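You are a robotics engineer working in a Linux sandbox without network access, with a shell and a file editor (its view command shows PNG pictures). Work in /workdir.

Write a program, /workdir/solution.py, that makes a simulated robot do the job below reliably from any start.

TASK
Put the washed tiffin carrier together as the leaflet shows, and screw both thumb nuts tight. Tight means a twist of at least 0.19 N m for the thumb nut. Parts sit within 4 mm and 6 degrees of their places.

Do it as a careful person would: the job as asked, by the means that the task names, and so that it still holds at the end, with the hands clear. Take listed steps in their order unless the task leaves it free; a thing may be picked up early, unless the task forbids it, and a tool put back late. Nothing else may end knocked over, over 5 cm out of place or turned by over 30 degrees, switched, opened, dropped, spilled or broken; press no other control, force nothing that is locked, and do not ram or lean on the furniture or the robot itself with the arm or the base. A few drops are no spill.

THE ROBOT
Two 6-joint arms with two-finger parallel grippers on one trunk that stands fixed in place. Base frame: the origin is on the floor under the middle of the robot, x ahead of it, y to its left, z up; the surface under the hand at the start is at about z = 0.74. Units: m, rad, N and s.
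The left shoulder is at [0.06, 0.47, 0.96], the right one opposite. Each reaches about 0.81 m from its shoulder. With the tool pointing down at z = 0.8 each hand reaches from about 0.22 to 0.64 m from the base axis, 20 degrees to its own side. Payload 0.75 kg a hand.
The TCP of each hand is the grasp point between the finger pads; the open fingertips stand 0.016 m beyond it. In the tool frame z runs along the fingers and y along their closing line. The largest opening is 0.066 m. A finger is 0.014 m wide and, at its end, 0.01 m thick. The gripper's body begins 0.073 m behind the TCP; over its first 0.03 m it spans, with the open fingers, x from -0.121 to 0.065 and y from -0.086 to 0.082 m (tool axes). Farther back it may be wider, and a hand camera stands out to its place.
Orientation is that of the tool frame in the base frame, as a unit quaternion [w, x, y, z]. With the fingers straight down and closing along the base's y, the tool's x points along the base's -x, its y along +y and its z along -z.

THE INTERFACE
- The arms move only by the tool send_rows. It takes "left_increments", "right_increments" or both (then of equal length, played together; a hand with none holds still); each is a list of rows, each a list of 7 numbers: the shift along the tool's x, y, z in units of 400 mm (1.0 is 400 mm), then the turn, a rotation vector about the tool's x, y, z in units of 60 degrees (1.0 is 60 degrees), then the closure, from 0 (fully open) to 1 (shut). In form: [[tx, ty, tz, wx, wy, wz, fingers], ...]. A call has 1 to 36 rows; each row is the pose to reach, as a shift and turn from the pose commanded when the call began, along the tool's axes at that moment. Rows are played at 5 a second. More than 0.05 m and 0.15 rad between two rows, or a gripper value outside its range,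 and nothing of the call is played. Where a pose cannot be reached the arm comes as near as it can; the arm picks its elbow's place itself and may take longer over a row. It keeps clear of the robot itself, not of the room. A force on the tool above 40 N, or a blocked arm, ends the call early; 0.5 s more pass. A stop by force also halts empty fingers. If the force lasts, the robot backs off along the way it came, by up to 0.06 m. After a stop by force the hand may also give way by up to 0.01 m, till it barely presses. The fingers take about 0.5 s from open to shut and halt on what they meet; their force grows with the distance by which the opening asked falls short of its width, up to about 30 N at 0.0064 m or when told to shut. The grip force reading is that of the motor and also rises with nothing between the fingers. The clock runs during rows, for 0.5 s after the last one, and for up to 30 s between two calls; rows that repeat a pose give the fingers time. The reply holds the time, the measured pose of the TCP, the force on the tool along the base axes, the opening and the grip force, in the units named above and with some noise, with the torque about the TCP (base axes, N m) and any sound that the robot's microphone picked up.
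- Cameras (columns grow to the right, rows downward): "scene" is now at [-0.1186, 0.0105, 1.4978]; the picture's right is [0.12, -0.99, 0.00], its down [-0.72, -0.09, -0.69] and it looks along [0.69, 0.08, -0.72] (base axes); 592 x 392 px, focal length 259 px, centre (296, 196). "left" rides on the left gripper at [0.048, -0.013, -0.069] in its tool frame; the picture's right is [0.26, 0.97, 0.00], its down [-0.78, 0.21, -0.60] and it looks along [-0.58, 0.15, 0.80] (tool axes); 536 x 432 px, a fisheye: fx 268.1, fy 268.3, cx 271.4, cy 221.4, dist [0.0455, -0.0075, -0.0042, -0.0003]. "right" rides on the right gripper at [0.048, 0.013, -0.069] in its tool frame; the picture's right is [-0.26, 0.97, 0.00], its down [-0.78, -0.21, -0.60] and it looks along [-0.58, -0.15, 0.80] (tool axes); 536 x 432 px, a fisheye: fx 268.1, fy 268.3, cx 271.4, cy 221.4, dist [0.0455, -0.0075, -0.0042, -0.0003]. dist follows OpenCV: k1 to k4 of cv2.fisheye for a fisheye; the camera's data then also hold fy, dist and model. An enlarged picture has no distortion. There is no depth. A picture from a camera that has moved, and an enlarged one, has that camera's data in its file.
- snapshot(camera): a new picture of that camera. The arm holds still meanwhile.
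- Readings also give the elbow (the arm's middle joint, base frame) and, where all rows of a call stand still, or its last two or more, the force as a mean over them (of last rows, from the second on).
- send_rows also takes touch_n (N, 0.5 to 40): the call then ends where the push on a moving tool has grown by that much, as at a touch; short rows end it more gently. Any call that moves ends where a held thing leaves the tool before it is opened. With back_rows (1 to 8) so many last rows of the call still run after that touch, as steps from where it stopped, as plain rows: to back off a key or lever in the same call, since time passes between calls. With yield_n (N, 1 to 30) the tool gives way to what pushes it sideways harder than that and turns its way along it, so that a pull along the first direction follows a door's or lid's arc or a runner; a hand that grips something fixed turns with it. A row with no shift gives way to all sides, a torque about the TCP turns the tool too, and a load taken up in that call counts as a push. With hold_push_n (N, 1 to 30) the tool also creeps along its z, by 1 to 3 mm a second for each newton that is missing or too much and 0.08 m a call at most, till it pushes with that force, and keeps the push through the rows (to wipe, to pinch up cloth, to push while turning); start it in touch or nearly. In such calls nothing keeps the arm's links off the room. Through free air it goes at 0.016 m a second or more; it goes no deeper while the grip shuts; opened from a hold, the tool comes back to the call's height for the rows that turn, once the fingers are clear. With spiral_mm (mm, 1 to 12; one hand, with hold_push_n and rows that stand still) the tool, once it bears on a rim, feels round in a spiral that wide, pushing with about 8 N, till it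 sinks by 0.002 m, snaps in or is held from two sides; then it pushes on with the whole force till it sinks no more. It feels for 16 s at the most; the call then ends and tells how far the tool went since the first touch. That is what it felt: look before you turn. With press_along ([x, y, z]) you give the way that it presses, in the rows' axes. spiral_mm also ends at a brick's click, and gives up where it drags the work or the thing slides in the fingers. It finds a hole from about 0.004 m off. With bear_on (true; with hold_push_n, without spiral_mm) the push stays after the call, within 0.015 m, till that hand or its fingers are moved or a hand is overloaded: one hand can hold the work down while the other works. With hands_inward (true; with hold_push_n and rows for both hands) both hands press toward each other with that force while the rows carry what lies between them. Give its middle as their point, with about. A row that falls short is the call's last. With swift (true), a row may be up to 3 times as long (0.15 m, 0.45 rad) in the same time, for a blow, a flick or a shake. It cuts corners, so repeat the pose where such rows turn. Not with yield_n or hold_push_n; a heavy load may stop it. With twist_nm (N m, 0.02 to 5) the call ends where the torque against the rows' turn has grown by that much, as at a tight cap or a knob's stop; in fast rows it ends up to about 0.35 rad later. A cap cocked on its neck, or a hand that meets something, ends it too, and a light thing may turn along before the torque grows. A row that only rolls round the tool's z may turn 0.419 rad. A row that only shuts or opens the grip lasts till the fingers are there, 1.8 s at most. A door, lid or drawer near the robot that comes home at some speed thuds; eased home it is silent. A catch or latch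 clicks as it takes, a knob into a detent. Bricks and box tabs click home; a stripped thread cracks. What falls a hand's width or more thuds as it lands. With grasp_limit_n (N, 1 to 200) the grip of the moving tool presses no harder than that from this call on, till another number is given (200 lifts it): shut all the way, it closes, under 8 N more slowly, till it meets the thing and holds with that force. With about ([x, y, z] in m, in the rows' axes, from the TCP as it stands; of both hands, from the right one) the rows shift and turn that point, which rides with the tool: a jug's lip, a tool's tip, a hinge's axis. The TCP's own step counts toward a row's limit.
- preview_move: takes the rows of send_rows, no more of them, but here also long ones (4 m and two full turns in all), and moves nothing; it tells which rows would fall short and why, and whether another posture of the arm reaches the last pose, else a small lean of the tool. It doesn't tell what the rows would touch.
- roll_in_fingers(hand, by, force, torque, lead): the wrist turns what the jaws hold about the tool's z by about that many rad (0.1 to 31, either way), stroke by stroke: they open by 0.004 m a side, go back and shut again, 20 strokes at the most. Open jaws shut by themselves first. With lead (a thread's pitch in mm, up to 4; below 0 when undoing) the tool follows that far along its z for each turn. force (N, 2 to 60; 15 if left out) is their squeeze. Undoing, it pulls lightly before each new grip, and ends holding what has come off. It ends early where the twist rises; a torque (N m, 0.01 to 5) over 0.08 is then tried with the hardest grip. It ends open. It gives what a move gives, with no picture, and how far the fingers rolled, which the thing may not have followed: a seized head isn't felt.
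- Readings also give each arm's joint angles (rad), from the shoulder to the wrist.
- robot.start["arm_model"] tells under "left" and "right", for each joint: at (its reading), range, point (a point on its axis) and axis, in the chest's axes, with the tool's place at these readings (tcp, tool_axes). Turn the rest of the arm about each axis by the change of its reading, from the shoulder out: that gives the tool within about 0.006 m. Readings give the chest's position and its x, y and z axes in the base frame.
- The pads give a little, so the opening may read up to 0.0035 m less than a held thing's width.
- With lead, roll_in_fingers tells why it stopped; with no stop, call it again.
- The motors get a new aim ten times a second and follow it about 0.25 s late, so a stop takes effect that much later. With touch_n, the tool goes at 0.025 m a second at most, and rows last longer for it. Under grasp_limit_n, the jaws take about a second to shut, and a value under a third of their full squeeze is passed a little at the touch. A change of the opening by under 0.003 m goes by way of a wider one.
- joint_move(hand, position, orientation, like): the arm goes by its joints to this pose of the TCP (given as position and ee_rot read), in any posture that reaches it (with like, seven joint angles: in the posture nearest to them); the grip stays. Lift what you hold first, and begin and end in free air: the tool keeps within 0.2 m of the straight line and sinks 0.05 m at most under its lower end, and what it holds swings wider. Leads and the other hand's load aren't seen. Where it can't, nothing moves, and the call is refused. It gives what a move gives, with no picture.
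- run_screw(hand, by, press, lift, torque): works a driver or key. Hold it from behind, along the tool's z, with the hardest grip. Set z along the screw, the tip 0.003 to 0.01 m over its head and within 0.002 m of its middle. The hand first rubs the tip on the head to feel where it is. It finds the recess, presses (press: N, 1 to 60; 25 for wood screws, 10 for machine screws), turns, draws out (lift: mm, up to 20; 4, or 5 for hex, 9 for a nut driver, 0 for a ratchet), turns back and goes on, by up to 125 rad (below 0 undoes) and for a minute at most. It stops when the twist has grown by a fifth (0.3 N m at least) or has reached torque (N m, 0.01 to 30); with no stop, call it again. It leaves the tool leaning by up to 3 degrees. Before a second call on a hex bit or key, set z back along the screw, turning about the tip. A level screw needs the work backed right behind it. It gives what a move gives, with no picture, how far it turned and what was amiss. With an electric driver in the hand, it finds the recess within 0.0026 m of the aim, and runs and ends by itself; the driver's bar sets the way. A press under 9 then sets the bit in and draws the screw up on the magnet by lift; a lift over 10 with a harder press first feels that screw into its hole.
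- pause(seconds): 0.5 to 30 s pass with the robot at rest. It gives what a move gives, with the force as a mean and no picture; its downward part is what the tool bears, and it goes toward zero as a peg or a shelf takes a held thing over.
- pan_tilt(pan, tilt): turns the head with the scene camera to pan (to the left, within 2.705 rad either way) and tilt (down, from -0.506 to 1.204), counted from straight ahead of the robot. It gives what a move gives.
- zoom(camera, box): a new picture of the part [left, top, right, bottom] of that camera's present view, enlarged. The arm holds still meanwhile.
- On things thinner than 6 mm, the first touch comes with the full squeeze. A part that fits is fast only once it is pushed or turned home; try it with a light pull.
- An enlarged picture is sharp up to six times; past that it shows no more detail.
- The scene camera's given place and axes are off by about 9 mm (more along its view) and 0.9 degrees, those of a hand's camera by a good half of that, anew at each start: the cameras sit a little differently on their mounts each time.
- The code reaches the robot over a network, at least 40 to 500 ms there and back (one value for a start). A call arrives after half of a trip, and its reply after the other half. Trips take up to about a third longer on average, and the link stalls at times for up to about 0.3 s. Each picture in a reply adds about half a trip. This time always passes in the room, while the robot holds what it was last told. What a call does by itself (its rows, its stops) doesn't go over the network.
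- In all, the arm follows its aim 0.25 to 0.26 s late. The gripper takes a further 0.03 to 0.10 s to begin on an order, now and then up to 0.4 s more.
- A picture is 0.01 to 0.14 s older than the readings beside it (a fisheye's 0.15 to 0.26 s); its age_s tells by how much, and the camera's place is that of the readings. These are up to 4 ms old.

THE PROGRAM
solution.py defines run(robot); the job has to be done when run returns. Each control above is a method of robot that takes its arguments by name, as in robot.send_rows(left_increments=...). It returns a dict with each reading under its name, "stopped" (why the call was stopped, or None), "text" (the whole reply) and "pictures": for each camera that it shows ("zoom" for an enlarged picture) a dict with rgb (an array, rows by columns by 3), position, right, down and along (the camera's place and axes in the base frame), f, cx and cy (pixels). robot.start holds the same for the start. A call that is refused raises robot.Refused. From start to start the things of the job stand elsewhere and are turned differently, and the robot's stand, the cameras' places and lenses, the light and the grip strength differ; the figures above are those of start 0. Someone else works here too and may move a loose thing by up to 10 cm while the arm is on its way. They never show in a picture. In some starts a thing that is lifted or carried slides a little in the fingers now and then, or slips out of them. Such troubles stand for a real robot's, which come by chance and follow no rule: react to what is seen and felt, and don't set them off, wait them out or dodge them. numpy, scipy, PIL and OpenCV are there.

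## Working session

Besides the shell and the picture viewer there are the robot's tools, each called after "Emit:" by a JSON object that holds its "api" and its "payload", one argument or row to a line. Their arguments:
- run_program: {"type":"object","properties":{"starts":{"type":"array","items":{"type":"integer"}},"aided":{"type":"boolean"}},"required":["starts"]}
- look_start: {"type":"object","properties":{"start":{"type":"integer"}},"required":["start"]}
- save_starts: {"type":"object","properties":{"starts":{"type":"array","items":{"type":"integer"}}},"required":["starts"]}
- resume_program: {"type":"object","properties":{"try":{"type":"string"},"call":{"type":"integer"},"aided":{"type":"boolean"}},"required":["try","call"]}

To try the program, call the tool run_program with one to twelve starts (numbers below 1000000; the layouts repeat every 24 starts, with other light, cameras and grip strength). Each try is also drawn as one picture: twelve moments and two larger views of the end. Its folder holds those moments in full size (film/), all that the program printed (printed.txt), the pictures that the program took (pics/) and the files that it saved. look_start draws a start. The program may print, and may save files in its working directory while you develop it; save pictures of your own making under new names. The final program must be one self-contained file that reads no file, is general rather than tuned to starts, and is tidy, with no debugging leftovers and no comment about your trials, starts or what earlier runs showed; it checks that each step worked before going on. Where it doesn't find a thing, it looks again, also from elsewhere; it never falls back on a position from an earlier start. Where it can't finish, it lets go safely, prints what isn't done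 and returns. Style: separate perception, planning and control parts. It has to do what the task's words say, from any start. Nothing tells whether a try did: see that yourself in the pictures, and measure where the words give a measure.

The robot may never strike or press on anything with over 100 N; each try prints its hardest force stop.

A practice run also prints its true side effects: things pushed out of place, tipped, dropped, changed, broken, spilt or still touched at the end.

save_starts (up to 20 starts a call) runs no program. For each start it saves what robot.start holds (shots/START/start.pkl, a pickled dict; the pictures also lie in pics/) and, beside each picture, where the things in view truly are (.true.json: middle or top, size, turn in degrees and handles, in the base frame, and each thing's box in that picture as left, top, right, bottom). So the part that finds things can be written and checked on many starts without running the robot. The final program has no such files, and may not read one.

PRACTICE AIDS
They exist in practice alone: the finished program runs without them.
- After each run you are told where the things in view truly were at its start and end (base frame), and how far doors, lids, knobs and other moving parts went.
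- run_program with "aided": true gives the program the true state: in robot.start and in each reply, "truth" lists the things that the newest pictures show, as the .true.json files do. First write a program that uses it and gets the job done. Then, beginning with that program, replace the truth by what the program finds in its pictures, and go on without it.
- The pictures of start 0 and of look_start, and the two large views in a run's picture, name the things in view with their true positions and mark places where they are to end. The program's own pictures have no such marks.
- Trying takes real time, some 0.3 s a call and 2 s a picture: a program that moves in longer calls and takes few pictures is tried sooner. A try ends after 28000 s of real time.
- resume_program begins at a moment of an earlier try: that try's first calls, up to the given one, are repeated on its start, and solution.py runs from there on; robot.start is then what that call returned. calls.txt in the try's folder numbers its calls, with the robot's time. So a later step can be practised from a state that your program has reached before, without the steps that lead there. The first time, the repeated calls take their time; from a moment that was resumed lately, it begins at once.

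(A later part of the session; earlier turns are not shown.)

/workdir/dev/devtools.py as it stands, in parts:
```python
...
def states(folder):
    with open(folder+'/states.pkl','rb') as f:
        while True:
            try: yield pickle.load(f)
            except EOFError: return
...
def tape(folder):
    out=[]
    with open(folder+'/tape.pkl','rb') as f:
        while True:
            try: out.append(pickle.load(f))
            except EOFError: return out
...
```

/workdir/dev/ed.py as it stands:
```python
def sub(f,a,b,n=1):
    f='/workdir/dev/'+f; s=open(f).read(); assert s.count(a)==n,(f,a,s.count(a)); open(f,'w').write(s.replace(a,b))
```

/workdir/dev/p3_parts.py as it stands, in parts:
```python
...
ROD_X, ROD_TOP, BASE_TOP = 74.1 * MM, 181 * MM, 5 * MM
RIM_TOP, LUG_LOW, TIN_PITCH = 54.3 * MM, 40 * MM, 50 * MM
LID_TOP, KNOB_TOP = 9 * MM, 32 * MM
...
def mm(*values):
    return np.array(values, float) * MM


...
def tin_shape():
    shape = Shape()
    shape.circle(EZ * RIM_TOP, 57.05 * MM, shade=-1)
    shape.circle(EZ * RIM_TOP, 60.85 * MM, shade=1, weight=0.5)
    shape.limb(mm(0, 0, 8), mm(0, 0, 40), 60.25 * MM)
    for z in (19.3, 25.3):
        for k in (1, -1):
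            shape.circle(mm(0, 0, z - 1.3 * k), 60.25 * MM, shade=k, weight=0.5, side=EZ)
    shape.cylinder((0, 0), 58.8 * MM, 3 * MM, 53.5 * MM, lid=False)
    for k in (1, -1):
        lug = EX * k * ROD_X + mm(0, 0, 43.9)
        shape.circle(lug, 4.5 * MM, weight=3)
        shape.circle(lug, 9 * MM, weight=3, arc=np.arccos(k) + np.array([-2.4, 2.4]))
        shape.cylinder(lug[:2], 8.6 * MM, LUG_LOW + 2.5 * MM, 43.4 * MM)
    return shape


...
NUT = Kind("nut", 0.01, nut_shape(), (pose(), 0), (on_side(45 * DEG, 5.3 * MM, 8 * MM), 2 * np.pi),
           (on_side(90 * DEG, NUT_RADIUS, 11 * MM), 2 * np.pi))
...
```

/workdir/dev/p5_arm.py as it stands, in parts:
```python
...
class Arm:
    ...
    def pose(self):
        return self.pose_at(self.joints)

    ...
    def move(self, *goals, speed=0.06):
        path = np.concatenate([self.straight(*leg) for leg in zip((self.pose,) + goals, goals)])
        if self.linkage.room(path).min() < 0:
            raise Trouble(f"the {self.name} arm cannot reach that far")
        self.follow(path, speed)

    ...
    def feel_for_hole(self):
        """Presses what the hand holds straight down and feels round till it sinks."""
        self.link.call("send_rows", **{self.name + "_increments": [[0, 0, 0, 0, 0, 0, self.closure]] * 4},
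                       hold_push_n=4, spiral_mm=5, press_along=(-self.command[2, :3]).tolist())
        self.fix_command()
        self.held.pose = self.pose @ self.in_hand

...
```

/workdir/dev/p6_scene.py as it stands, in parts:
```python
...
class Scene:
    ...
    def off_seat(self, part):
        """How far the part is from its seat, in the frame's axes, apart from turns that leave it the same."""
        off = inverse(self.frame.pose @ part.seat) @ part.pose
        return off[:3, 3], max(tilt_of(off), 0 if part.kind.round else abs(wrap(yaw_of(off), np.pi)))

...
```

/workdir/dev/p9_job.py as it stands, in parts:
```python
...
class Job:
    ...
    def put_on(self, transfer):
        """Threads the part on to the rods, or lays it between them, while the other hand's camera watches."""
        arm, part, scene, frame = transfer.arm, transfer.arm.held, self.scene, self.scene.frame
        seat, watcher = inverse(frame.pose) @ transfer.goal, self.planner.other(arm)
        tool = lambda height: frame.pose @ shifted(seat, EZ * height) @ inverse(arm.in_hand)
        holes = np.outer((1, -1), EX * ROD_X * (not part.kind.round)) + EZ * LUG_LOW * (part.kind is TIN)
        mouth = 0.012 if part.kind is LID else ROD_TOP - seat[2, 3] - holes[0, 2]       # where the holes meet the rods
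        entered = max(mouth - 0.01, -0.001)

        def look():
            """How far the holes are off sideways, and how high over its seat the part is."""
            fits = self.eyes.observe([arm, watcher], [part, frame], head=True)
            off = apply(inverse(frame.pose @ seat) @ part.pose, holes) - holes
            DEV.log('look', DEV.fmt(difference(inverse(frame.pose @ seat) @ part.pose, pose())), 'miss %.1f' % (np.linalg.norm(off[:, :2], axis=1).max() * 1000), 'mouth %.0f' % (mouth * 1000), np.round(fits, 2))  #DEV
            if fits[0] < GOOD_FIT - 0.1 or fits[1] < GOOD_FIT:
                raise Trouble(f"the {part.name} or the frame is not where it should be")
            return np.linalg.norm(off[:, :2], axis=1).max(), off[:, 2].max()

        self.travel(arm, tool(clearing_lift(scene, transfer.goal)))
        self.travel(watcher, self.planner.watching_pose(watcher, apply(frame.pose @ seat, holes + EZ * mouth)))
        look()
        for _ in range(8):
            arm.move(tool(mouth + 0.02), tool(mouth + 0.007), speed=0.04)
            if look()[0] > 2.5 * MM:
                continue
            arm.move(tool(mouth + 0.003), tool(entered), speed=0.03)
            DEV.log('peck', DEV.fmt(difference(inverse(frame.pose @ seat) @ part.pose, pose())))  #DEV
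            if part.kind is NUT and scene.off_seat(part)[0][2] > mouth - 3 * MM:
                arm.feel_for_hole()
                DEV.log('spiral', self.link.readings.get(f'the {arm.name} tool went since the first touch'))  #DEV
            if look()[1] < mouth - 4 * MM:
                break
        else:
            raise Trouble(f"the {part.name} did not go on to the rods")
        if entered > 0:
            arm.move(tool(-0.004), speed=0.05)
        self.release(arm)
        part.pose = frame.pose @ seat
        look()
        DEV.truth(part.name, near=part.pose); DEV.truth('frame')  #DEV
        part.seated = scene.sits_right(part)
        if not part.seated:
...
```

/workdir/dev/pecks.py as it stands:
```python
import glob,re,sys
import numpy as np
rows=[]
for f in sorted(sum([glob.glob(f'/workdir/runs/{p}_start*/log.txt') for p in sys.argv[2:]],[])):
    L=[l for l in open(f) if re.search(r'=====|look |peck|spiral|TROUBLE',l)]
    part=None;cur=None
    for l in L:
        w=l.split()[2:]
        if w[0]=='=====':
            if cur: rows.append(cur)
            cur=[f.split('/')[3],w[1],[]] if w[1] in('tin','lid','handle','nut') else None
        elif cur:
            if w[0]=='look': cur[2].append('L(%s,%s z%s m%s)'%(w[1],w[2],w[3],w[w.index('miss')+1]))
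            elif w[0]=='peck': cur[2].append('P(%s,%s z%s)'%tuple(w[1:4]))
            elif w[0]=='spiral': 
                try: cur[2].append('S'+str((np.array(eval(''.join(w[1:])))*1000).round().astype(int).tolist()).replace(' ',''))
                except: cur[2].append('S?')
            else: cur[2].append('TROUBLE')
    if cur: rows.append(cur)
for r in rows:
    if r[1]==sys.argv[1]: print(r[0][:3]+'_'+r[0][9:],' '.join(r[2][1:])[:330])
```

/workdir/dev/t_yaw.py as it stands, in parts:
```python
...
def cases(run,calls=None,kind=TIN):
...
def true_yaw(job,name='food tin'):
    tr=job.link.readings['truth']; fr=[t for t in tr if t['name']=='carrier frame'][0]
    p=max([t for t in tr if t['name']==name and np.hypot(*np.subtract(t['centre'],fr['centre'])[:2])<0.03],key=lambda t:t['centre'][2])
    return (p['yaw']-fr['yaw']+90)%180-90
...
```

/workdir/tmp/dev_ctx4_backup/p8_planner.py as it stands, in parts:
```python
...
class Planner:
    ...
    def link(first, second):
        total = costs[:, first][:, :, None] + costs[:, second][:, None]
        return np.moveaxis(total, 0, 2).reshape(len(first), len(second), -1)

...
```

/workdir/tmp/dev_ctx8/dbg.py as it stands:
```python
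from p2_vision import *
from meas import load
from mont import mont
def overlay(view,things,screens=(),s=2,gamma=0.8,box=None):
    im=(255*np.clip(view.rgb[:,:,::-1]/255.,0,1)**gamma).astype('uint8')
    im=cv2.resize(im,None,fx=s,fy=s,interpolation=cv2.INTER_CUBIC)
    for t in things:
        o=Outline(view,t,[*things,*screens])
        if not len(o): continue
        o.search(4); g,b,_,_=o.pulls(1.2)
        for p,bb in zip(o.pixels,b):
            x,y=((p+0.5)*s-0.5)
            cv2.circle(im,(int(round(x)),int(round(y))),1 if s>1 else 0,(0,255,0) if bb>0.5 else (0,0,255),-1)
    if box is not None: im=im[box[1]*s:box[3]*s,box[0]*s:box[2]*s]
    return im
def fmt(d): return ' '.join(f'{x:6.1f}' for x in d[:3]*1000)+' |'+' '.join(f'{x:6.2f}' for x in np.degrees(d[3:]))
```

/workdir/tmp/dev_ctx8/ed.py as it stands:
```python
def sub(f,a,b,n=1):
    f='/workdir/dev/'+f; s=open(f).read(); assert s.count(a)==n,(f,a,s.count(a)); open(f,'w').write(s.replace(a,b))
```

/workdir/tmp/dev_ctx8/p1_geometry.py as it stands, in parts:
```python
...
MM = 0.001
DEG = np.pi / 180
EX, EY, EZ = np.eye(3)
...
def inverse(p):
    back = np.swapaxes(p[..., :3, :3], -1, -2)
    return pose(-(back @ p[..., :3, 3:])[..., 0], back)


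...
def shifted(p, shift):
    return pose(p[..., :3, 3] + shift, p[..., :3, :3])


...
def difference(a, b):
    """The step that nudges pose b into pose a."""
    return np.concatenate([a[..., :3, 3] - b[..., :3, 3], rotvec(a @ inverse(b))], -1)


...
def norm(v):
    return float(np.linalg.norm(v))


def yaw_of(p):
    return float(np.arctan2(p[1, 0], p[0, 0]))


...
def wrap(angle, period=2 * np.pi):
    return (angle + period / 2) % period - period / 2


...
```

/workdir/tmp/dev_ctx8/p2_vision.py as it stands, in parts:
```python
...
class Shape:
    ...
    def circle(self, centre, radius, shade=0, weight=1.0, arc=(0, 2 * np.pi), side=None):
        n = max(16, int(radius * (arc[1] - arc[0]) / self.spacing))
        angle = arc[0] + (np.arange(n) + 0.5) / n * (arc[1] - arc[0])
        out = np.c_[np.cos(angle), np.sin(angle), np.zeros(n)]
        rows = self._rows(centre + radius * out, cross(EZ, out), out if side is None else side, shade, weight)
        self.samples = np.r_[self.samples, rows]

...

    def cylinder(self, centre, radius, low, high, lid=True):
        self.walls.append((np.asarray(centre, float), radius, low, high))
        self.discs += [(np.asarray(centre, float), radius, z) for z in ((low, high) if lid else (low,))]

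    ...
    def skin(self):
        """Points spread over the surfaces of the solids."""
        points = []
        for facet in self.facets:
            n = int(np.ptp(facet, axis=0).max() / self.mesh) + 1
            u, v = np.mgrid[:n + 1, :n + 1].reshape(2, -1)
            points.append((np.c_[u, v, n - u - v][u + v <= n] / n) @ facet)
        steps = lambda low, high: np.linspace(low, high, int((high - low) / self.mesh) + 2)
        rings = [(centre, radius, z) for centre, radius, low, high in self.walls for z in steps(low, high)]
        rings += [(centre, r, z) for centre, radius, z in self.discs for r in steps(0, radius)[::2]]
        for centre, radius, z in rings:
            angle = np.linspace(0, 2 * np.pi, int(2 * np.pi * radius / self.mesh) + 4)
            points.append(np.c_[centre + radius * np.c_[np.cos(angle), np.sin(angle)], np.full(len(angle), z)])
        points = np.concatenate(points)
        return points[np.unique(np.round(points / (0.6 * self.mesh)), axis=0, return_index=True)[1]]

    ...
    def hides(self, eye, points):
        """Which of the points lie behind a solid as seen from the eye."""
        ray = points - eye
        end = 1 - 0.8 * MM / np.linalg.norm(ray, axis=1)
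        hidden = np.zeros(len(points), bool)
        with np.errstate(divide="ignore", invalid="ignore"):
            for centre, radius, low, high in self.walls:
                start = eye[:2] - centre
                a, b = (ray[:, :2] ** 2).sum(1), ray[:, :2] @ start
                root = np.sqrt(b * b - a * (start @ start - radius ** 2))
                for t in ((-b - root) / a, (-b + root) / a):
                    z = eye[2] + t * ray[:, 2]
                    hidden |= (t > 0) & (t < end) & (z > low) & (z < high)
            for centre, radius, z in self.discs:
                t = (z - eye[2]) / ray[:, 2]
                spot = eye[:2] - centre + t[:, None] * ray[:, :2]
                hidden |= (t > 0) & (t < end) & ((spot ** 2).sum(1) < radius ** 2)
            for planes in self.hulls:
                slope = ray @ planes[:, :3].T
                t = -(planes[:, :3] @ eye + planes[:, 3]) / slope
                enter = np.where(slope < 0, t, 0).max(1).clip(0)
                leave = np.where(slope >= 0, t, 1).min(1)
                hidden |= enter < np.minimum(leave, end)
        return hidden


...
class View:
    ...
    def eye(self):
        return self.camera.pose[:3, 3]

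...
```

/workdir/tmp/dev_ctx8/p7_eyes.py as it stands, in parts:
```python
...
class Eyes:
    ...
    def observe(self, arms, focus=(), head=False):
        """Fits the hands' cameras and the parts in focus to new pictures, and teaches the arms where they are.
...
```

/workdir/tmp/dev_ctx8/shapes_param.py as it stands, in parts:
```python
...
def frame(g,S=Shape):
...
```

View /workdir/tmp/m.png

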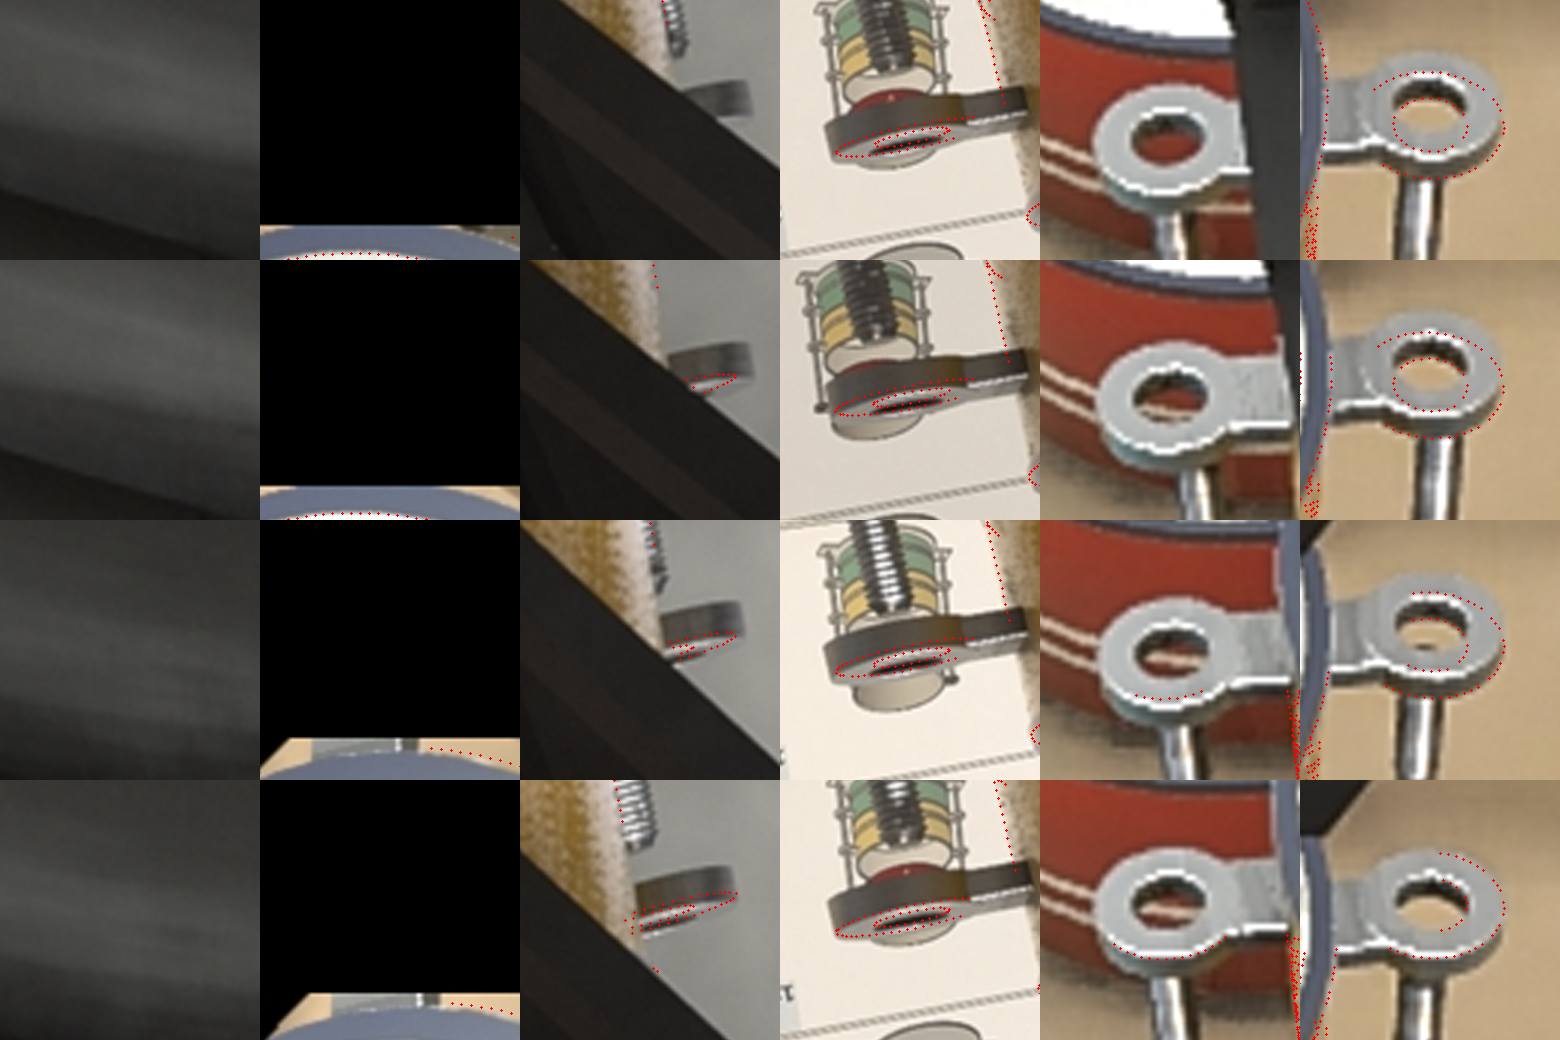

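```bash
cd /workdir/dev; grep -n "discs" p*.py; cat > t_yaw2.py <<'EOF'
from t_yaw import *
for run in sys.argv[1:]:
    old={int(l.split()[1][1:]):float(l.split()[9]) for l in open(f'/workdir/runs/{run}/log.txt') if l.split()[2]=='look'}; out=[]
    for job,call,arms,focus in cases(run):
        f=job.eyes.observe(arms,focus,head=True); y=true_yaw(job)
        out.append((old[call]-y,wrap(yaw_of(inverse(focus[1].pose)@focus[0].pose),np.pi)/DEG-y,f[0]))
    o=np.array(out); print(run,len(o),'old bad',(abs(o[:,0])>1.5).sum(),'rms %.2f'%np.sqrt((o[:,0]**2).mean()),'new bad',(abs(o[:,1])>1.5).sum(),'rms %.2f'%np.sqrt((o[:,1]**2).mean()),'fit min %.2f mean %.2f'%(o[:,2].min(),o[:,2].mean()),flush=True)
EOF
cp p2_vision.py ../tmp/p2_before_lug.py; cp p3_parts.py ../tmp/p3_before_lug.py
python - <<'EOF'
from ed import sub
sub('p2_vision.py',"""    def cylinder(self, centre, radius, low, high, lid=True):
        self.walls.append((np.asarray(centre, float), radius, low, high))
        self.discs += [(np.asarray(centre, float), radius, z) for z in ((low, high) if lid else (low,))]""","""    def cylinder(self, centre, radius, low, high, lid=True, bore=0.0):
        self.walls.append((np.asarray(centre, float), radius, low, high))
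        self.discs += [(np.asarray(centre, float), radius, z, bore) for z in ((low, high) if lid else (low,))]""")
sub('p2_vision.py',"for centre, radius, z in self.discs for r in steps(0, radius)[::2]]","for centre, radius, z, _ in self.discs for r in steps(0, radius)[::2]]")
sub('p2_vision.py',"""            for centre, radius, z in self.discs:
                t = (z - eye[2]) / ray[:, 2]
                spot = eye[:2] - centre + t[:, None] * ray[:, :2]
                hidden |= (t > 0) & (t < end) & ((spot ** 2).sum(1) < radius ** 2)""","""            for centre, radius, z, bore in self.discs:
                t = (z - eye[2]) / ray[:, 2]
                out = np.hypot(*(eye[:2] - centre + t[:, None] * ray[:, :2]).T)
                hidden |= (t > 0) & (t < end) & (out >= bore) & (out < radius)""")
sub('p3_parts.py',"""        lug = EX * k * ROD_X + mm(0, 0, 43.9)
        shape.circle(lug, 4.5 * MM, weight=3)
        shape.circle(lug, 9 * MM, weight=3, arc=np.arccos(k) + np.array([-2.4, 2.4]))
        shape.cylinder(lug[:2], 8.6 * MM, LUG_LOW + 2.5 * MM, 43.4 * MM)""","""        lug = EX * k * ROD_X
        for face in (lug + EZ * LUG_LOW, lug + EZ * LUG_TOP):
            shape.circle(face, 4.5 * MM, weight=3)
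            shape.circle(face, 9 * MM, weight=3, arc=np.arccos(k) + np.array([-2.4, 2.4]))
        shape.cylinder(lug[:2], 8.6 * MM, LUG_LOW + 0.4 * MM, LUG_TOP - 0.4 * MM, bore=4.9 * MM)""")
sub('p3_parts.py',"RIM_TOP, LUG_LOW, TIN_PITCH = 54.3 * MM, 40 * MM, 50 * MM","RIM_TOP, LUG_LOW, LUG_TOP, TIN_PITCH = 54.3 * MM, 40 * MM, 43.9 * MM, 50 * MM")
EOF
sed -n 110,190p p3_parts.py | grep -n -i -A12 "class Kind" ; time (python t_yaw2.py 038_start100 032_start76 038_start87 & python t_yaw2.py 032_start89 035_start76 038_start104; wait)
```

```text
p2_vision.py:23:        self.limbs, self.walls, self.discs, self.hulls = [], [], [], []
p2_vision.py:57:        self.discs += [(np.asarray(centre, float), radius, z) for z in ((low, high) if lid else (low,))]
p2_vision.py:77:        rings += [(centre, r, z) for centre, radius, z in self.discs for r in steps(0, radius)[::2]]
p2_vision.py:124:            for centre, radius, z in self.discs:
17:class Kind:
18-    """A sort of part. Its rests are the poses in which it lies still on a level spot at the origin,
19-    each with the turn after which it looks the same again (0 if it is round). It is sought by its mark."""
20-
21-    def __init__(self, name, mass, shape, *rests, mark=None):
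22-        self.name, self.mass, self.shape, self.rests, self.mark = name, mass, shape, rests, mark or shape
23-        self.round = not rests[0][1]
24-
25-    def stances(self, step, spin=False):
26-        """The rests at all the turns that look different; with spin, a round rest is turned too."""
27-        return np.concatenate([about_z(np.arange(0, (period or (2 * np.pi if spin else step)) - 1e-6, step)) @ rest
28-                               for rest, period in self.rests])
29-
032_start89 24 old bad 11 rms 1.72 new bad 1 rms 0.65 fit min 0.67 mean 0.71
038_start100 25 old bad 8 rms 1.62 new bad 0 rms 0.32 fit min 0.68 mean 0.73
032_start76 20 old bad 7 rms 1.50 new bad 0 rms 0.52 fit min 0.71 mean 0.73
035_start76 25 old bad 10 rms 1.57 new bad 0 rms 0.69 fit min 0.70 mean 0.73
038_start87 14 old bad 2 rms 1.10 new bad 1 rms 0.81 fit min 0.67 mean 0.71
038_start104 12 old bad 2 rms 1.11 new bad 0 rms 0.29 fit min 0.71 mean 0.72
real	5m44.990s
user	9m51.983s
sys	0m4.603s
```

```bash
cd /workdir/dev; cat > t_pre.py <<'EOF'
"""Offsets of the carried part from the rods before each look (control error) and after it."""
from p9_job import *
import sys
allpre={}
for run in sys.argv[2:]:
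    post={int(l.split()[1][1:]):[float(x) for x in l.split()[3:6]]+[float(l.split()[12]),float(l.split()[14])] for l in open(f'/workdir/runs/{run}/log.txt') if l.split()[2]=='look'}
    for tag,call,info,st in DEV.states('/workdir/runs/'+run):
        if len(info['arms'])<2 or len(info['focus'])<2 or call+4 not in post or st['arms'][info['arms'][0]]['held'] is None: continue
        p,f=(st['parts'][k] for k in info['focus']); off=inverse(f['pose']@p['seat'])@p['pose']; po=post[call+4]
        if not po[4]+1<off[2,3]*1000<po[4]+12: continue
        allpre.setdefault(p['name'],[]).append(np.r_[norm(off[:2,3])*1000,np.hypot(*po[:2]),po[3]])
        if p['name']==sys.argv[1]: print(run,call+4,p['name'],'pre',(off[:3,3]*1000).round(1),'post',po)
for k,v in allpre.items(): print(k,len(v),'pre, post, miss: median',np.median(v,0).round(1),'90%',np.percentile(v,90,axis=0).round(1))
EOF
python t_pre.py handle 038_start104 | head -12; python t_pre.py x $(cd ../runs; ls -d 038_* 035_*); sed -n '/===== handle/,/TROUBLE/p' ../runs/038_start104/log.txt | grep -v picture | grep -E "plan|grip|hand|look|peck" | head -30 | cut -c1-150
```

```text
 494.1 #223 ===== handle
 494.1 #223    plan handle [(1, 40, 0, 2)] [1.27, 0.57] 3
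 514.3 #229 gripped 0.0148 21.5   -0.6    1.8    1.6 |  0.11  -0.17  -0.03
 516.7 #232 in hand 0.0148    2.2    1.8   -2.7 | -2.57   0.03   0.27
 516.7 #232    truth carrying handle [0.607, -0.012, 0.824] -76.0 3 [0.787, 0.86]
 516.7 #232    plan handle [(1, 0, 0, 2)] [0.0, 0.27] 2
 530.0 #238 look   -0.2    0.6   24.1 | -0.08  -0.17   0.56 miss 1.3 mouth 16 [0.71 0.83]
 538.4 #243 look   -0.9    0.0   21.8 |  0.01   0.21  -0.12 miss 0.9 mouth 16 [0.71 0.83]
 546.7 #244 peck    2.3   -1.7   13.3 | -0.99  -0.50   0.58
 546.7 #248 look   -1.5   -1.6   13.2 | -1.36   1.76   0.44 miss 2.6 mouth 16 [0.69 0.84]
 555.7 #253 look    0.4    4.1   20.6 |  0.75  -0.04  -1.01 miss 5.4 mouth 16 [0.72 0.83]
 564.2 #258 look   -0.2    2.3   20.9 |  0.33   0.12  -0.16 miss 2.6 mouth 16 [0.72 0.83]
 572.5 #263 look   -1.2    0.8   21.7 |  0.06  -0.05  -0.01 miss 1.5 mouth 16 [0.71 0.83]
 581.0 #264 peck    1.5   -1.8   15.6 | -0.75  -0.64   0.36
 581.0 #268 look    0.6   -0.4   15.7 |  0.51  -0.15   0.00 miss 0.7 mouth 16 [0.72 0.84]
 589.4 #273 look    0.5    1.2   22.3 | -0.23  -0.02   0.60 miss 2.0 mouth 16 [0.72 0.83]
 597.1 #274 peck    2.5    0.4   12.7 | -0.88  -0.23   1.01
 597.1 #278 look    0.6   -1.4   12.6 | -2.78   2.20  -0.07 miss 1.6 mouth 16 [0.69 0.84]
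 605.5 #283 look   -0.6    3.2   21.6 |  0.59  -0.11  -0.66 miss 4.1 mouth 16 [0.71 0.83]
 614.0 #288 look   -0.2    3.2   21.2 | -0.13   0.12   0.29 miss 3.6 mouth 16 [0.7  0.84]
 622.7 #293 look    1.3    3.7   21.2 |  0.85   0.01   0.50 miss 4.6 mouth 16 [0.7  0.84]
 622.7 #293 TROUBLE the handle did not go on to the rods
 687.4 #320 ===== handle
 687.4 #320    plan handle [(1, 42, 0, 1)] [0.14, 0.16] 3
 697.9 #325 gripped 0.0147 22.1   -1.6   -0.6    0.9 | -0.07   0.07  -0.11
 700.2 #328 in hand 0.0147   -1.4    0.4   -0.5 |  0.19  -0.35   0.02
 700.2 #328    truth carrying handle [0.419, -0.313, 0.825] -150.0 0 [0.789, 0.861]
 700.2 #328    plan handle [(1, 0, 0, 1)] [0.0, 0.09] 2
 716.1 #334 look   -0.6   -1.9   27.2 |  0.61   0.12   0.33 miss 2.4 mouth 16 [0.74 0.83]
 724.5 #339 look   -0.4   -1.5   22.8 | -0.51  -0.44  -0.33 miss 1.9 mouth 16 [0.73 0.83]Traceback (most recent call last):
  File "/workdir/dev/t_pre.py", line 6, in <module>
    post={int(l.split()[1][1:]):[float(x) for x in l.split()[3:6]]+[float(l.split()[12]),float(l.split()[14])] for l in open(f'/workdir/runs/{run}/log.txt') if l.split()[2]=='look'}
                                                                    ~~~~~^^^^^^^^^^^^^^^
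ValueError: could not convert string to float: 'mouth'
Traceback (most recent call last):
  File "/workdir/dev/t_pre.py", line 6, in <module>
    post={int(l.split()[1][1:]):[float(x) for x in l.split()[3:6]]+[float(l.split()[12]),float(l.split()[14])] for l in open(f'/workdir/runs/{run}/log.txt') if l.split()[2]=='look'}
                                                                    ~~~~~^^^^^^^^^^^^^^^
ValueError: could not convert string to float: 'mouth'
```

```bash
cd /workdir/dev; sed -i 's/l.split()\[12\]),float(l.split()\[14\])/l.split()[11]),float(l.split()[13])/' t_pre.py; python t_pre.py handle 038_start104 | head -12;  python t_pre.py tin 032_start75 | head -10; python t_pre.py x $(cd ../runs; ls -d 038_* 035_*)
```

```text
038_start104 238 handle pre [ 2.9 -1.5 21.2] post [-0.2, 0.6, 24.1, 1.3, 16.0]
038_start104 243 handle pre [ 0.9 -0.5 21.6] post [-0.9, 0.0, 21.8, 0.9, 16.0]
038_start104 253 handle pre [-0.5 -2.9 20.1] post [0.4, 4.1, 20.6, 5.4, 16.0]
038_start104 258 handle pre [-0.2 -2.2 20.6] post [-0.2, 2.3, 20.9, 2.6, 16.0]
038_start104 263 handle pre [ 1.5 -0.7 21.7] post [-1.2, 0.8, 21.7, 1.5, 16.0]
038_start104 273 handle pre [-0.2 -1.8 22.2] post [0.5, 1.2, 22.3, 2.0, 16.0]
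038_start104 283 handle pre [ 0.1 -2.8 21. ] post [-0.6, 3.2, 21.6, 4.1, 16.0]
038_start104 288 handle pre [ 0.4 -3.  21.3] post [-0.2, 3.2, 21.2, 3.6, 16.0]
038_start104 293 handle pre [-1.2 -3.8 21.1] post [1.3, 3.7, 21.2, 4.6, 16.0]
038_start104 334 handle pre [-0.5  0.2 27.2] post [-0.6, -1.9, 27.2, 2.4, 16.0]
038_start104 339 handle pre [ 0.3 -1.9 22.7] post [-0.4, -1.5, 22.8, 1.9, 16.0]
tin 6 pre, post, miss: median [1.7 1.8 2.8] 90% [2.4 2.2 4.1]
032_start75 155 tin pre [ 0.9 -3.2 88.1] post [-1.0, 2.7, 87.9, 3.6, 86.0]
032_start75 160 tin pre [ 1.9 -3.4 90.3] post [-2.1, 3.2, 90.4, 4.3, 86.0]
032_start75 165 tin pre [ 1.7 -2.  90.4] post [-1.5, 2.1, 90.3, 3.4, 86.0]
032_start75 170 tin pre [ 0.9 -2.8 90.5] post [-1.1, 2.3, 90.3, 3.2, 86.0]
032_start75 175 tin pre [ 0.8 -2.9 90.7] post [-0.7, 3.1, 91.2, 3.8, 86.0]
032_start75 180 tin pre [ 1.3 -2.9 90.6] post [-1.4, 3.1, 90.5, 4.3, 86.0]
032_start75 185 tin pre [ 2.5 -1.5 89.9] post [-2.2, 1.6, 90.0, 3.3, 86.0]
032_start75 190 tin pre [-0.3 -2.6 89.7] post [-0.1, 2.1, 90.0, 2.7, 86.0]
032_start75 236 tin pre [-0.4 -2.7 88.6] post [-0.1, -2.6, 88.1, 3.0, 86.0]
032_start75 241 tin pre [-0.5 -2.4 89.5] post [-0.8, -2.5, 89.5, 2.6, 86.0]
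tin 132 pre, post, miss: median [1.3 1.4 1.9] 90% [2.3 2.5 4.7]
lid 26 pre, post, miss: median [1.1 1.1 1.1] 90% [1.9 2.6 2.5]
handle 61 pre, post, miss: median [1.5 1.4 1.7] 90% [2.5 3.  3.5]
nut 49 pre, post, miss: median [1.1 1.1 1.1] 90% [1.9 2.3 2.3]
```

```bash
cd /workdir; for k in tin lid handle; do python dev/pecks.py $k 032 035 038 | grep -v TROUBLE | awk '{print $(NF-3),$(NF-2)}' | grep -o " m[0-9.]*" | tr -d ' m' | sort -n | tail -4 | tr '\n' ' '; echo $k; done; for s in 43 46 98 100 103; do echo "== $s"; grep -v -E "picture|likely|watch|checkpoint" runs/038_start$s/log.txt | grep -B7 -E "TROUBLE the (fingers missed|nut did not|frame did not)|TROUBLE.*left the tool" | cut -c1-135; done
```

```text
tin
lid
handle
== 43
  66.9 #36 ===== aside nut
  66.9 #36    plan nut [(1, 162, 0, 15)] [0.08, 0.35] 831
  93.3 #39 obs right surprise   -2.3   -1.0   -0.9 | -0.30  -0.24   0.11 fit 0.81 of 639 [0.85]
  93.3 #41 nut 0.74 [0.302 0.003 0.75 ] [0. 0. 1.]
  93.3 #41    truth thumb nut [0.29, -0.001, 0.758] 88.0 0 [0.75, 0.767]
  98.6 #42 at grasp    1.7    1.3    0.3 |  0.40  -0.34   0.09
  99.8 #43 gripped 0.0001 26.2    0.7    1.5   -0.0 |  0.35   0.04  -0.12
  99.8 #43 TROUBLE the fingers missed the nut
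== 46
 153.5 #59    truth thumb nut [0.302, -0.013, 0.758] 141.0 0 [0.75, 0.767]
 153.5 #59    plan nut [(0, 42, 0, 17)] [0.12, 0.35] 1073
 171.5 #63 obs left surprise   -2.0    0.6    0.2 |  0.04   0.19   0.15 fit 0.79 of 647 [0.84]
 171.5 #65 nut 0.75 [ 0.312 -0.012  0.75 ] [0. 0. 1.]
 171.5 #65    truth thumb nut [0.302, -0.013, 0.758] 141.0 0 [0.75, 0.767]
 176.8 #66 at grasp    1.7   -1.4    0.7 | -0.24  -0.07   0.16
 178.0 #67 gripped 0.0001 20.1    1.6   -2.3    0.8 | -0.39  -0.11   0.16
 178.0 #67 TROUBLE the fingers missed the nut
--
 326.7 #128 obs right surprise   -1.2    0.2   -0.5 | -0.10  -0.14  -0.23 fit 0.82 of 251 [0.76]
 326.7 #128 in hand 0.0044   -2.2    1.6    0.2 | -1.13  -0.43  -2.80
 326.7 #128    truth food tin [0.577, -0.264, 0.816] 117.0 0 [0.789, 0.844]
 326.7 #128    plan tin [(1, 0, 0, 2)] [0.0, 0.18] 2
 341.1 #134 obs right surprise    0.5    1.4   -0.2 | -0.10  -0.03   0.01 fit 0.84 of 256 [0.75 0.84]
 341.1 #134 obs left surprise    0.9    1.5   -2.1 |  0.25   0.04  -0.03 fit 0.81 of 824 [0.75 0.84]
 341.1 #134 look   -1.0    0.5  191.7 | -0.22   0.23   0.35 miss 1.4 mouth 136 [0.75 0.84]
 349.4 #135 TROUBLE the right arm was stopped: stopped in row 11 (right hand): the held thing left the tool; the commanded pose is now 
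== 98
 147.0 #58 in hand 0.0246   -2.4    1.4    1.2 | -1.06  -0.56  -1.33
 147.0 #58    truth thumb nut [0.202, 0.107, 0.792] 128.0 45 [0.773, 0.811]
 147.0 #58    plan nut [(0, 0, 0, 169), (1, 11, 169, 44)] [0.0, 0.77, 0.88, 0.52] 1426
 162.4 #61 obs left surprise    0.3   -4.4    1.5 |  0.42   0.56   0.22 fit 0.85 of 201 [0.68]
 171.8 #66 obs left surprise   -0.6   -0.9    0.4 | -0.07   0.16   0.48 fit 0.76 of 304 [0.5]
 171.8 #66 put down 0.50    0.0    0.0    0.0 |  0.00   0.00   0.00
 171.8 #66    truth thumb nut [0.265, -0.051, 0.758] -131.0 0 [0.75, 0.767]
 171.8 #66 TROUBLE the nut did not stay where it was put
--
 564.1 #224 obs right surprise   -0.2   -0.2    0.1 |  0.14  -0.22  -0.07 fit 0.79 of 765 [0.85]
 568.1 #225 at grasp    0.8   -1.9    0.4 | -0.39  -0.05   0.15
 569.8 #226 gripped 0.0226 26.2    0.9   -1.5    0.6 | -0.34  -0.06  -0.06
 572.3 #229 obs right surprise   -0.9    0.9   -0.5 | -0.22  -0.43   0.04 fit 0.76 of 367 [0.82]
 572.3 #229 in hand 0.0226    1.4    0.3   -0.2 | -0.29  -0.44   0.07
 572.3 #229    truth tin lid [0.297, -0.147, 0.805] -143.0 0 [0.789, 0.822]
 572.3 #229    plan lid [(1, 0, 0, 11)] [0.0, 0.07] 2
 578.4 #230 TROUBLE the right arm was stopped: stopped in row 10 (right hand): the held thing left the tool; the commanded pose is now 
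--
 990.6 #401    plan nut [(0, 206, 0, 8)] [1.32, 11.04] 298
 990.6 #401    plan nut [(0, 41, 0, 5)] [0.95, 0.68] 134
1010.7 #405 obs left surprise   -0.1    0.0    0.4 | -0.01  -0.01   0.01 fit 0.82 of 355 [0.83]
1010.7 #407 nut 0.67 [0.607 0.139 0.74 ] [0. 0. 1.]
1010.7 #407    truth thumb nut [0.608, 0.123, 0.748] -135.0 0 [0.74, 0.757]
1015.9 #408 at grasp    2.7    1.2    3.0 | -0.29  -0.17   0.13
1017.1 #409 gripped 0.0001 19.1    2.6    1.1    3.0 | -0.29  -0.17   0.13
1017.1 #409 TROUBLE the fingers missed the nut
== 100
 138.4 #51 nut 0.69 [0.323 0.026 0.747] [-0.74 -0.1   0.66]
 138.4 #51    truth thumb nut [0.315, 0.02, 0.752] 177.0 50 [0.736, 0.769]
 146.0 #52 at grasp    0.1    0.2    1.0 | -0.02  -0.09  -0.24
 147.5 #53 gripped 0.0249 22.3    0.2   -0.3    1.2 | -0.14  -0.10  -0.26
 150.2 #56 obs left surprise   -0.7   -0.5    0.2 | -0.16  -0.11   0.20 fit 0.77 of 636 [0.47]
 150.2 #56 in hand 0.0249    1.5   -0.1    1.2 |  0.10   5.47  -0.10
 150.2 #56    truth thumb nut [0.315, 0.019, 0.794] 174.0 51 [0.777, 0.811]
 150.2 #56 TROUBLE the nut did not come with the hand
== 103
 164.7 #72 in hand 0.0055    2.1    0.8    1.0 | -0.39   0.07  -0.13
 164.7 #72    truth carrier frame [0.454, 0.05, 0.879] -177.0 1 [0.787, 0.971]
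 164.7 #72    plan frame [(0, 0, 0, 1)] [0.0, 0.45] 2
 172.4 #75 obs left surprise   -2.0    1.1   -0.6 | -0.48  -0.06  -0.54 fit 0.75 of 1347 [0.39]
 182.0 #80 obs left surprise   -0.8   -2.9    0.1 |  0.08   0.10   0.08 fit 0.72 of 1570 [0.36]
 182.0 #80 put down 0.36    0.0    0.0    0.0 |  0.00   0.00   0.00
 182.0 #80    truth carrier frame [0.414, 0.022, 0.841] -62.0 1 [0.75, 0.933]
 182.0 #80 TROUBLE the frame did not stay where it was putawk: cmd. line:1: (FILENAME=- FNR=16) fatal: attempt to access field -2
awk: cmd. line:1: (FILENAME=- FNR=22) fatal: attempt to access field -2
awk: cmd. line:1: (FILENAME=- FNR=1) fatal: attempt to access field -2
```

```bash
cd /workdir/dev; python - <<'EOF'
import devtools as D,numpy as np
for run,cs in (('038_start43',(41,42,43,44,45,46,47,48,49,50)),('038_start46',(65,66,67,68,69,70,71,72)),('038_start98',(407,408,409,410,411,412,413,414))):
    T=D.tape('/workdir/runs/'+run)
    for c in cs:
        n,a,r=T[c]; print(run,c,n,r['time_s'],[(t['centre'],t['tilt']) for t in r.get('truth') or [] if 'nut' in t['name']])
T=D.tape('/workdir/runs/038_start103')
for c in range(70,82):
    n,a,r=T[c]; print(c,n,r['time_s'],r['left_gripper_width'],r['left_position'],[(t['centre'],t['yaw'],t['tilt']) for t in r.get('truth') or [] if 'frame' in t['name']])
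EOF
```

```text
Traceback (most recent call last):
  File "<stdin>", line 5, in <module>
KeyError: 'time_s'
```

```bash
cd /workdir/dev; python - <<'EOF'
import devtools as D,numpy as np
for run,cs in (('038_start43',(41,42,43,44,45,46,49)),('038_start46',(65,66,67,68,69,72)),('038_start98',(407,408,409,410,411,414))):
    T=D.tape('/workdir/runs/'+run)
    for c in cs:
        n,a,r=T[c]; print(run,c,n,r.get('time_s'),[(t['centre'],t['tilt']) for t in r.get('truth') or [] if 'nut' in t['name']])
T=D.tape('/workdir/runs/038_start103')
for c in range(70,82):
    n,a,r=T[c]; print(c,n,r.get('time_s'),r.get('left_gripper_width'),r.get('left_position'),[(t['centre'],t['yaw'],t['tilt']) for t in r.get('truth') or [] if 'frame' in t['name']])
EOF
```

```text
038_start43 41 zoom None [([0.29, 0.127, 0.758], 0), ([0.29, -0.001, 0.758], 0)]
038_start43 42 send_rows 98.6 [([0.29, 0.127, 0.758], 0), ([0.298, -0.058, 0.758], 0)]
038_start43 43 send_rows 99.8 [([0.29, 0.127, 0.758], 0), ([0.298, -0.058, 0.758], 0)]
038_start43 44 send_rows 101.0 [([0.29, 0.127, 0.758], 0), ([0.298, -0.058, 0.758], 0)]
038_start43 45 send_rows 103.8 [([0.29, 0.127, 0.758], 0), ([0.298, -0.058, 0.758], 0)]
038_start43 46 send_rows 110.4 [([0.29, 0.127, 0.758], 0), ([0.298, -0.058, 0.758], 0)]
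038_start43 49 zoom None [([0.29, 0.127, 0.758], 0), ([0.298, -0.058, 0.758], 0)]
038_start46 65 zoom None [([0.269, -0.099, 0.758], 0), ([0.302, -0.013, 0.758], 0)]
038_start46 66 send_rows 176.8 [([0.269, -0.099, 0.758], 0), ([0.35, -0.086, 0.758], 0)]
038_start46 67 send_rows 178.0 [([0.269, -0.099, 0.758], 0), ([0.35, -0.086, 0.758], 0)]
038_start46 68 send_rows 179.2 [([0.269, -0.099, 0.758], 0), ([0.35, -0.086, 0.758], 0)]
038_start46 69 send_rows 182.0 [([0.269, -0.099, 0.758], 0), ([0.35, -0.086, 0.758], 0)]
038_start46 72 zoom None [([0.269, -0.099, 0.758], 0), ([0.35, -0.086, 0.758], 0)]
038_start98 407 zoom None [([0.608, 0.123, 0.748], 0), ([0.362, -0.062, 0.929], 0)]
038_start98 408 send_rows 1015.9 [([0.624, 0.162, 0.748], 0), ([0.362, -0.062, 0.929], 0)]
038_start98 409 send_rows 1017.1 [([0.624, 0.162, 0.748], 0), ([0.362, -0.062, 0.929], 0)]
038_start98 410 send_rows 1018.3 [([0.624, 0.162, 0.748], 0), ([0.362, -0.062, 0.929], 0)]
038_start98 411 send_rows 1021.1 [([0.624, 0.162, 0.748], 0), ([0.362, -0.062, 0.929], 0)]
038_start98 414 zoom None [([0.624, 0.162, 0.748], 0), ([0.362, -0.062, 0.929], 0)]
70 send_rows 164.7 0.0055 [0.527, 0.055, 0.9525] [([0.454, 0.05, 0.879], -177.0, 1)]
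71 snapshot None None None [([0.454, 0.05, 0.879], -177.0, 1)]
72 zoom None None None [([0.454, 0.05, 0.879], -177.0, 1)]
73 send_rows 172.4 0.0057 [0.3621, 0.0872, 0.9455] [([0.405, 0.02, 0.879], -59.0, 6)]
74 snapshot None None None [([0.405, 0.02, 0.879], -59.0, 6)]
75 zoom None None None [([0.405, 0.02, 0.879], -59.0, 6)]
76 send_rows 177.7 0.0057 [0.3615, 0.0883, 0.9145] [([0.402, 0.019, 0.848], -62.0, 8)]
77 send_rows 179.3 0.0236 [0.3618, 0.0885, 0.9148] [([0.414, 0.022, 0.841], -62.0, 1)]
78 send_rows 182.0 0.0236 [0.3206, 0.0868, 0.9662] [([0.414, 0.022, 0.841], -62.0, 1)]
79 snapshot None None None [([0.414, 0.022, 0.841], -62.0, 1)]
80 zoom None None None [([0.414, 0.022, 0.841], -62.0, 1)]
81 send_rows 189.2 0.0236 [0.3313, 0.6049, 1.0265] [([0.414, 0.022, 0.841], -62.0, 1)]
```

```bash
cd /workdir/dev; for f in p5_arm p6_scene p7_eyes p8_planner p9_job; do cp $f.py ../tmp/${f}_038.py; done; python - <<'EOF'
from ed import sub
sub('p9_job.py',"""        for _ in range(8):
            arm.move(tool(mouth + 0.02), tool(mouth + 0.007), speed=0.04)
            if look()[0] > 2.5 * MM:
                continue
            arm.move(tool(mouth + 0.003), tool(entered), speed=0.03)
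            DEV.log('peck', DEV.fmt(difference(inverse(frame.pose @ seat) @ part.pose, pose())))  #DEV
            if part.kind is NUT and scene.off_seat(part)[0][2] > mouth - 3 * MM:
                arm.feel_for_hole()
                DEV.log('spiral', self.link.readings.get(f'the {arm.name} tool went since the first touch'))  #DEV
            if look()[1] < mouth - 4 * MM:
                break
        else:
""","""        for _ in range(12):
            arm.move(tool(mouth + 0.02), tool(mouth + 0.007), speed=0.04)
            short = (tool(mouth + 0.007) - arm.pose)[:2, 3] - lead[:2]
            if look()[0] > 2.5 * MM:
                lead[:2] = np.clip(lead[:2] + 0.7 * short, -4 * MM, 4 * MM)
                continue
            arm.move(tool(mouth + 0.003), tool(entered), speed=0.03)
            DEV.log('peck', DEV.fmt(difference(inverse(frame.pose @ seat) @ part.pose, pose())))  #DEV
            if part.kind is NUT and misses and scene.off_seat(part)[0][2] > mouth - 3 * MM:
                arm.feel_for_hole()
                DEV.log('spiral', self.link.readings.get(f'the {arm.name} tool went since the first touch'))  #DEV
            aside, height = look()
            if aside < 5 * MM and height < mouth - 4 * MM:
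                break
            misses += 1
            arm.move(shifted(arm.pose, EZ * 0.012), speed=0.04)
        else:
""")
sub('p9_job.py',"""        tool = lambda height: frame.pose @ shifted(seat, EZ * height) @ inverse(arm.in_hand)
""","""        lead, misses = np.zeros(3), 0       # lead makes up for what the soft joints fall short by
        tool = lambda height: shifted(frame.pose @ shifted(seat, EZ * height), lead) @ inverse(arm.in_hand)
""")
sub('p5_arm.py',"spiral_mm=5","spiral_mm=4")
EOF
grep -n "def shifted" -A6 p1_geometry.py; for k in tin lid handle; do python pecks.py $k 032 035 038 | grep -v TROUBLE | grep -oE "P\([^)]*\) L\([^)]*\) L\([^)]*\)$" | awk '{print $5}' | tr -d 'm)' | sort -n | tail -4 | tr '\n' ' '; echo $k; done; sed -n 135,188p p3_parts.py
```

```text
55:def shifted(p, shift):
56-    return pose(p[..., :3, 3] + shift, p[..., :3, :3])
57-
58-
59-def nudged(p, step):
60-    """The pose shifted by step[:3] and turned about its own origin by step[3:], in base axes."""
61-    return pose(p[..., :3, 3] + step[..., :3], rot(step[..., 3:]) @ p[..., :3, :3])
2.7 2.9 2.9 3.0 tin
2.2 2.4 2.6 2.6 lid
2.0 2.1 2.4 2.8 handle
        """The rests at all the turns that look different; with spin, a round rest is turned too."""
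        return np.concatenate([about_z(np.arange(0, (period or (2 * np.pi if spin else step)) - 1e-6, step)) @ rest
                               for rest, period in self.rests])


def on_side(angle, height, shift):
    return pose((0, shift, height), rot(EX * angle))


FRAME = Kind("frame", 0.35, frame_shape(), (pose(), np.pi), mark=base_shape())
TIN = Kind("tin", 0.12, tin_shape(), (pose(), np.pi))
LID = Kind("lid", 0.06, lid_shape(), (pose(), 0))
HANDLE = Kind("handle", 0.06, handle_shape(), (pose(), np.pi), (on_side(90 * DEG, 13 * MM, 30 * MM), 2 * np.pi))
NUT = Kind("nut", 0.01, nut_shape(), (pose(), 0), (on_side(45 * DEG, 5.3 * MM, 8 * MM), 2 * np.pi),
           (on_side(90 * DEG, NUT_RADIUS, 11 * MM), 2 * np.pi))


@lru_cache(None)
def finger_edges(opening_mm):
    """The fingers' outline as the camera on the same hand sees it."""
    shape = Shape()
    tip_out, tip_in, root_out, root_in = mm(6.35, 2, 17.15), mm(-3.4, -0.1, 17.15), mm(14.4, 19.75, -23), mm(-25.2, 6, -43)
    for k in (1, -1):
        on = lambda p: (p + mm(0, opening_mm / 2, 0)) * (1, k, 1)
        shape.line(on(tip_out), on(0.1 * tip_out + 0.9 * root_out), side=k * EY, shade=1)
        shape.line(on(tip_in), on(root_in), side=-k * EY, shade=1)
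        shape.line(on(tip_out * (1, 0, 1)), on(tip_in), side=-k * EY, shade=1)
    return shape


@lru_cache(None)
def hand_shape(opening_mm, side, camera=True):
    """The gripper in the tool frame; side is +1 for the left hand and -1 for the right one."""
    shape = Shape(mesh=12 * MM)
    finger = [(7, -0.5, 18), (-4.5, -0.5, 18), (7, 3, 18), (-4.5, 3, 18), (17, 22, -28), (-20, 22, -28),
              (-31, 4, -55), (-31, 30, -55), (22, 4, -50), (22, 28, -50), (-31, 4, -74), (-31, 30, -74), (18, 30, -74)]
    for k in (1, -1):
        shape.hull([mm(x, k * (y + opening_mm / 2), z) for x, y, z in finger])
    shape.box(mm(-36, -86, -100), mm(26, 86, -73))
    shape.box(mm(-40, -38, -150), mm(34, 38, -100))
    shape.box(mm(-121, -22, -140), mm(-36, 22, -73))
    shape.box(mm(-26, -34, -225), mm(26, 34, -150))
    if camera:
        shape.box(mm(26, -13 * side - 15, -100), mm(66, -13 * side + 15, -64))
    return shape


def link_shape():
    """The upper arm or the forearm, along z from the elbow."""
    shape = Shape(mesh=25 * MM)
    shape.cylinder((0, 0), 0.042, -0.03, 0.32)
    return shape
```

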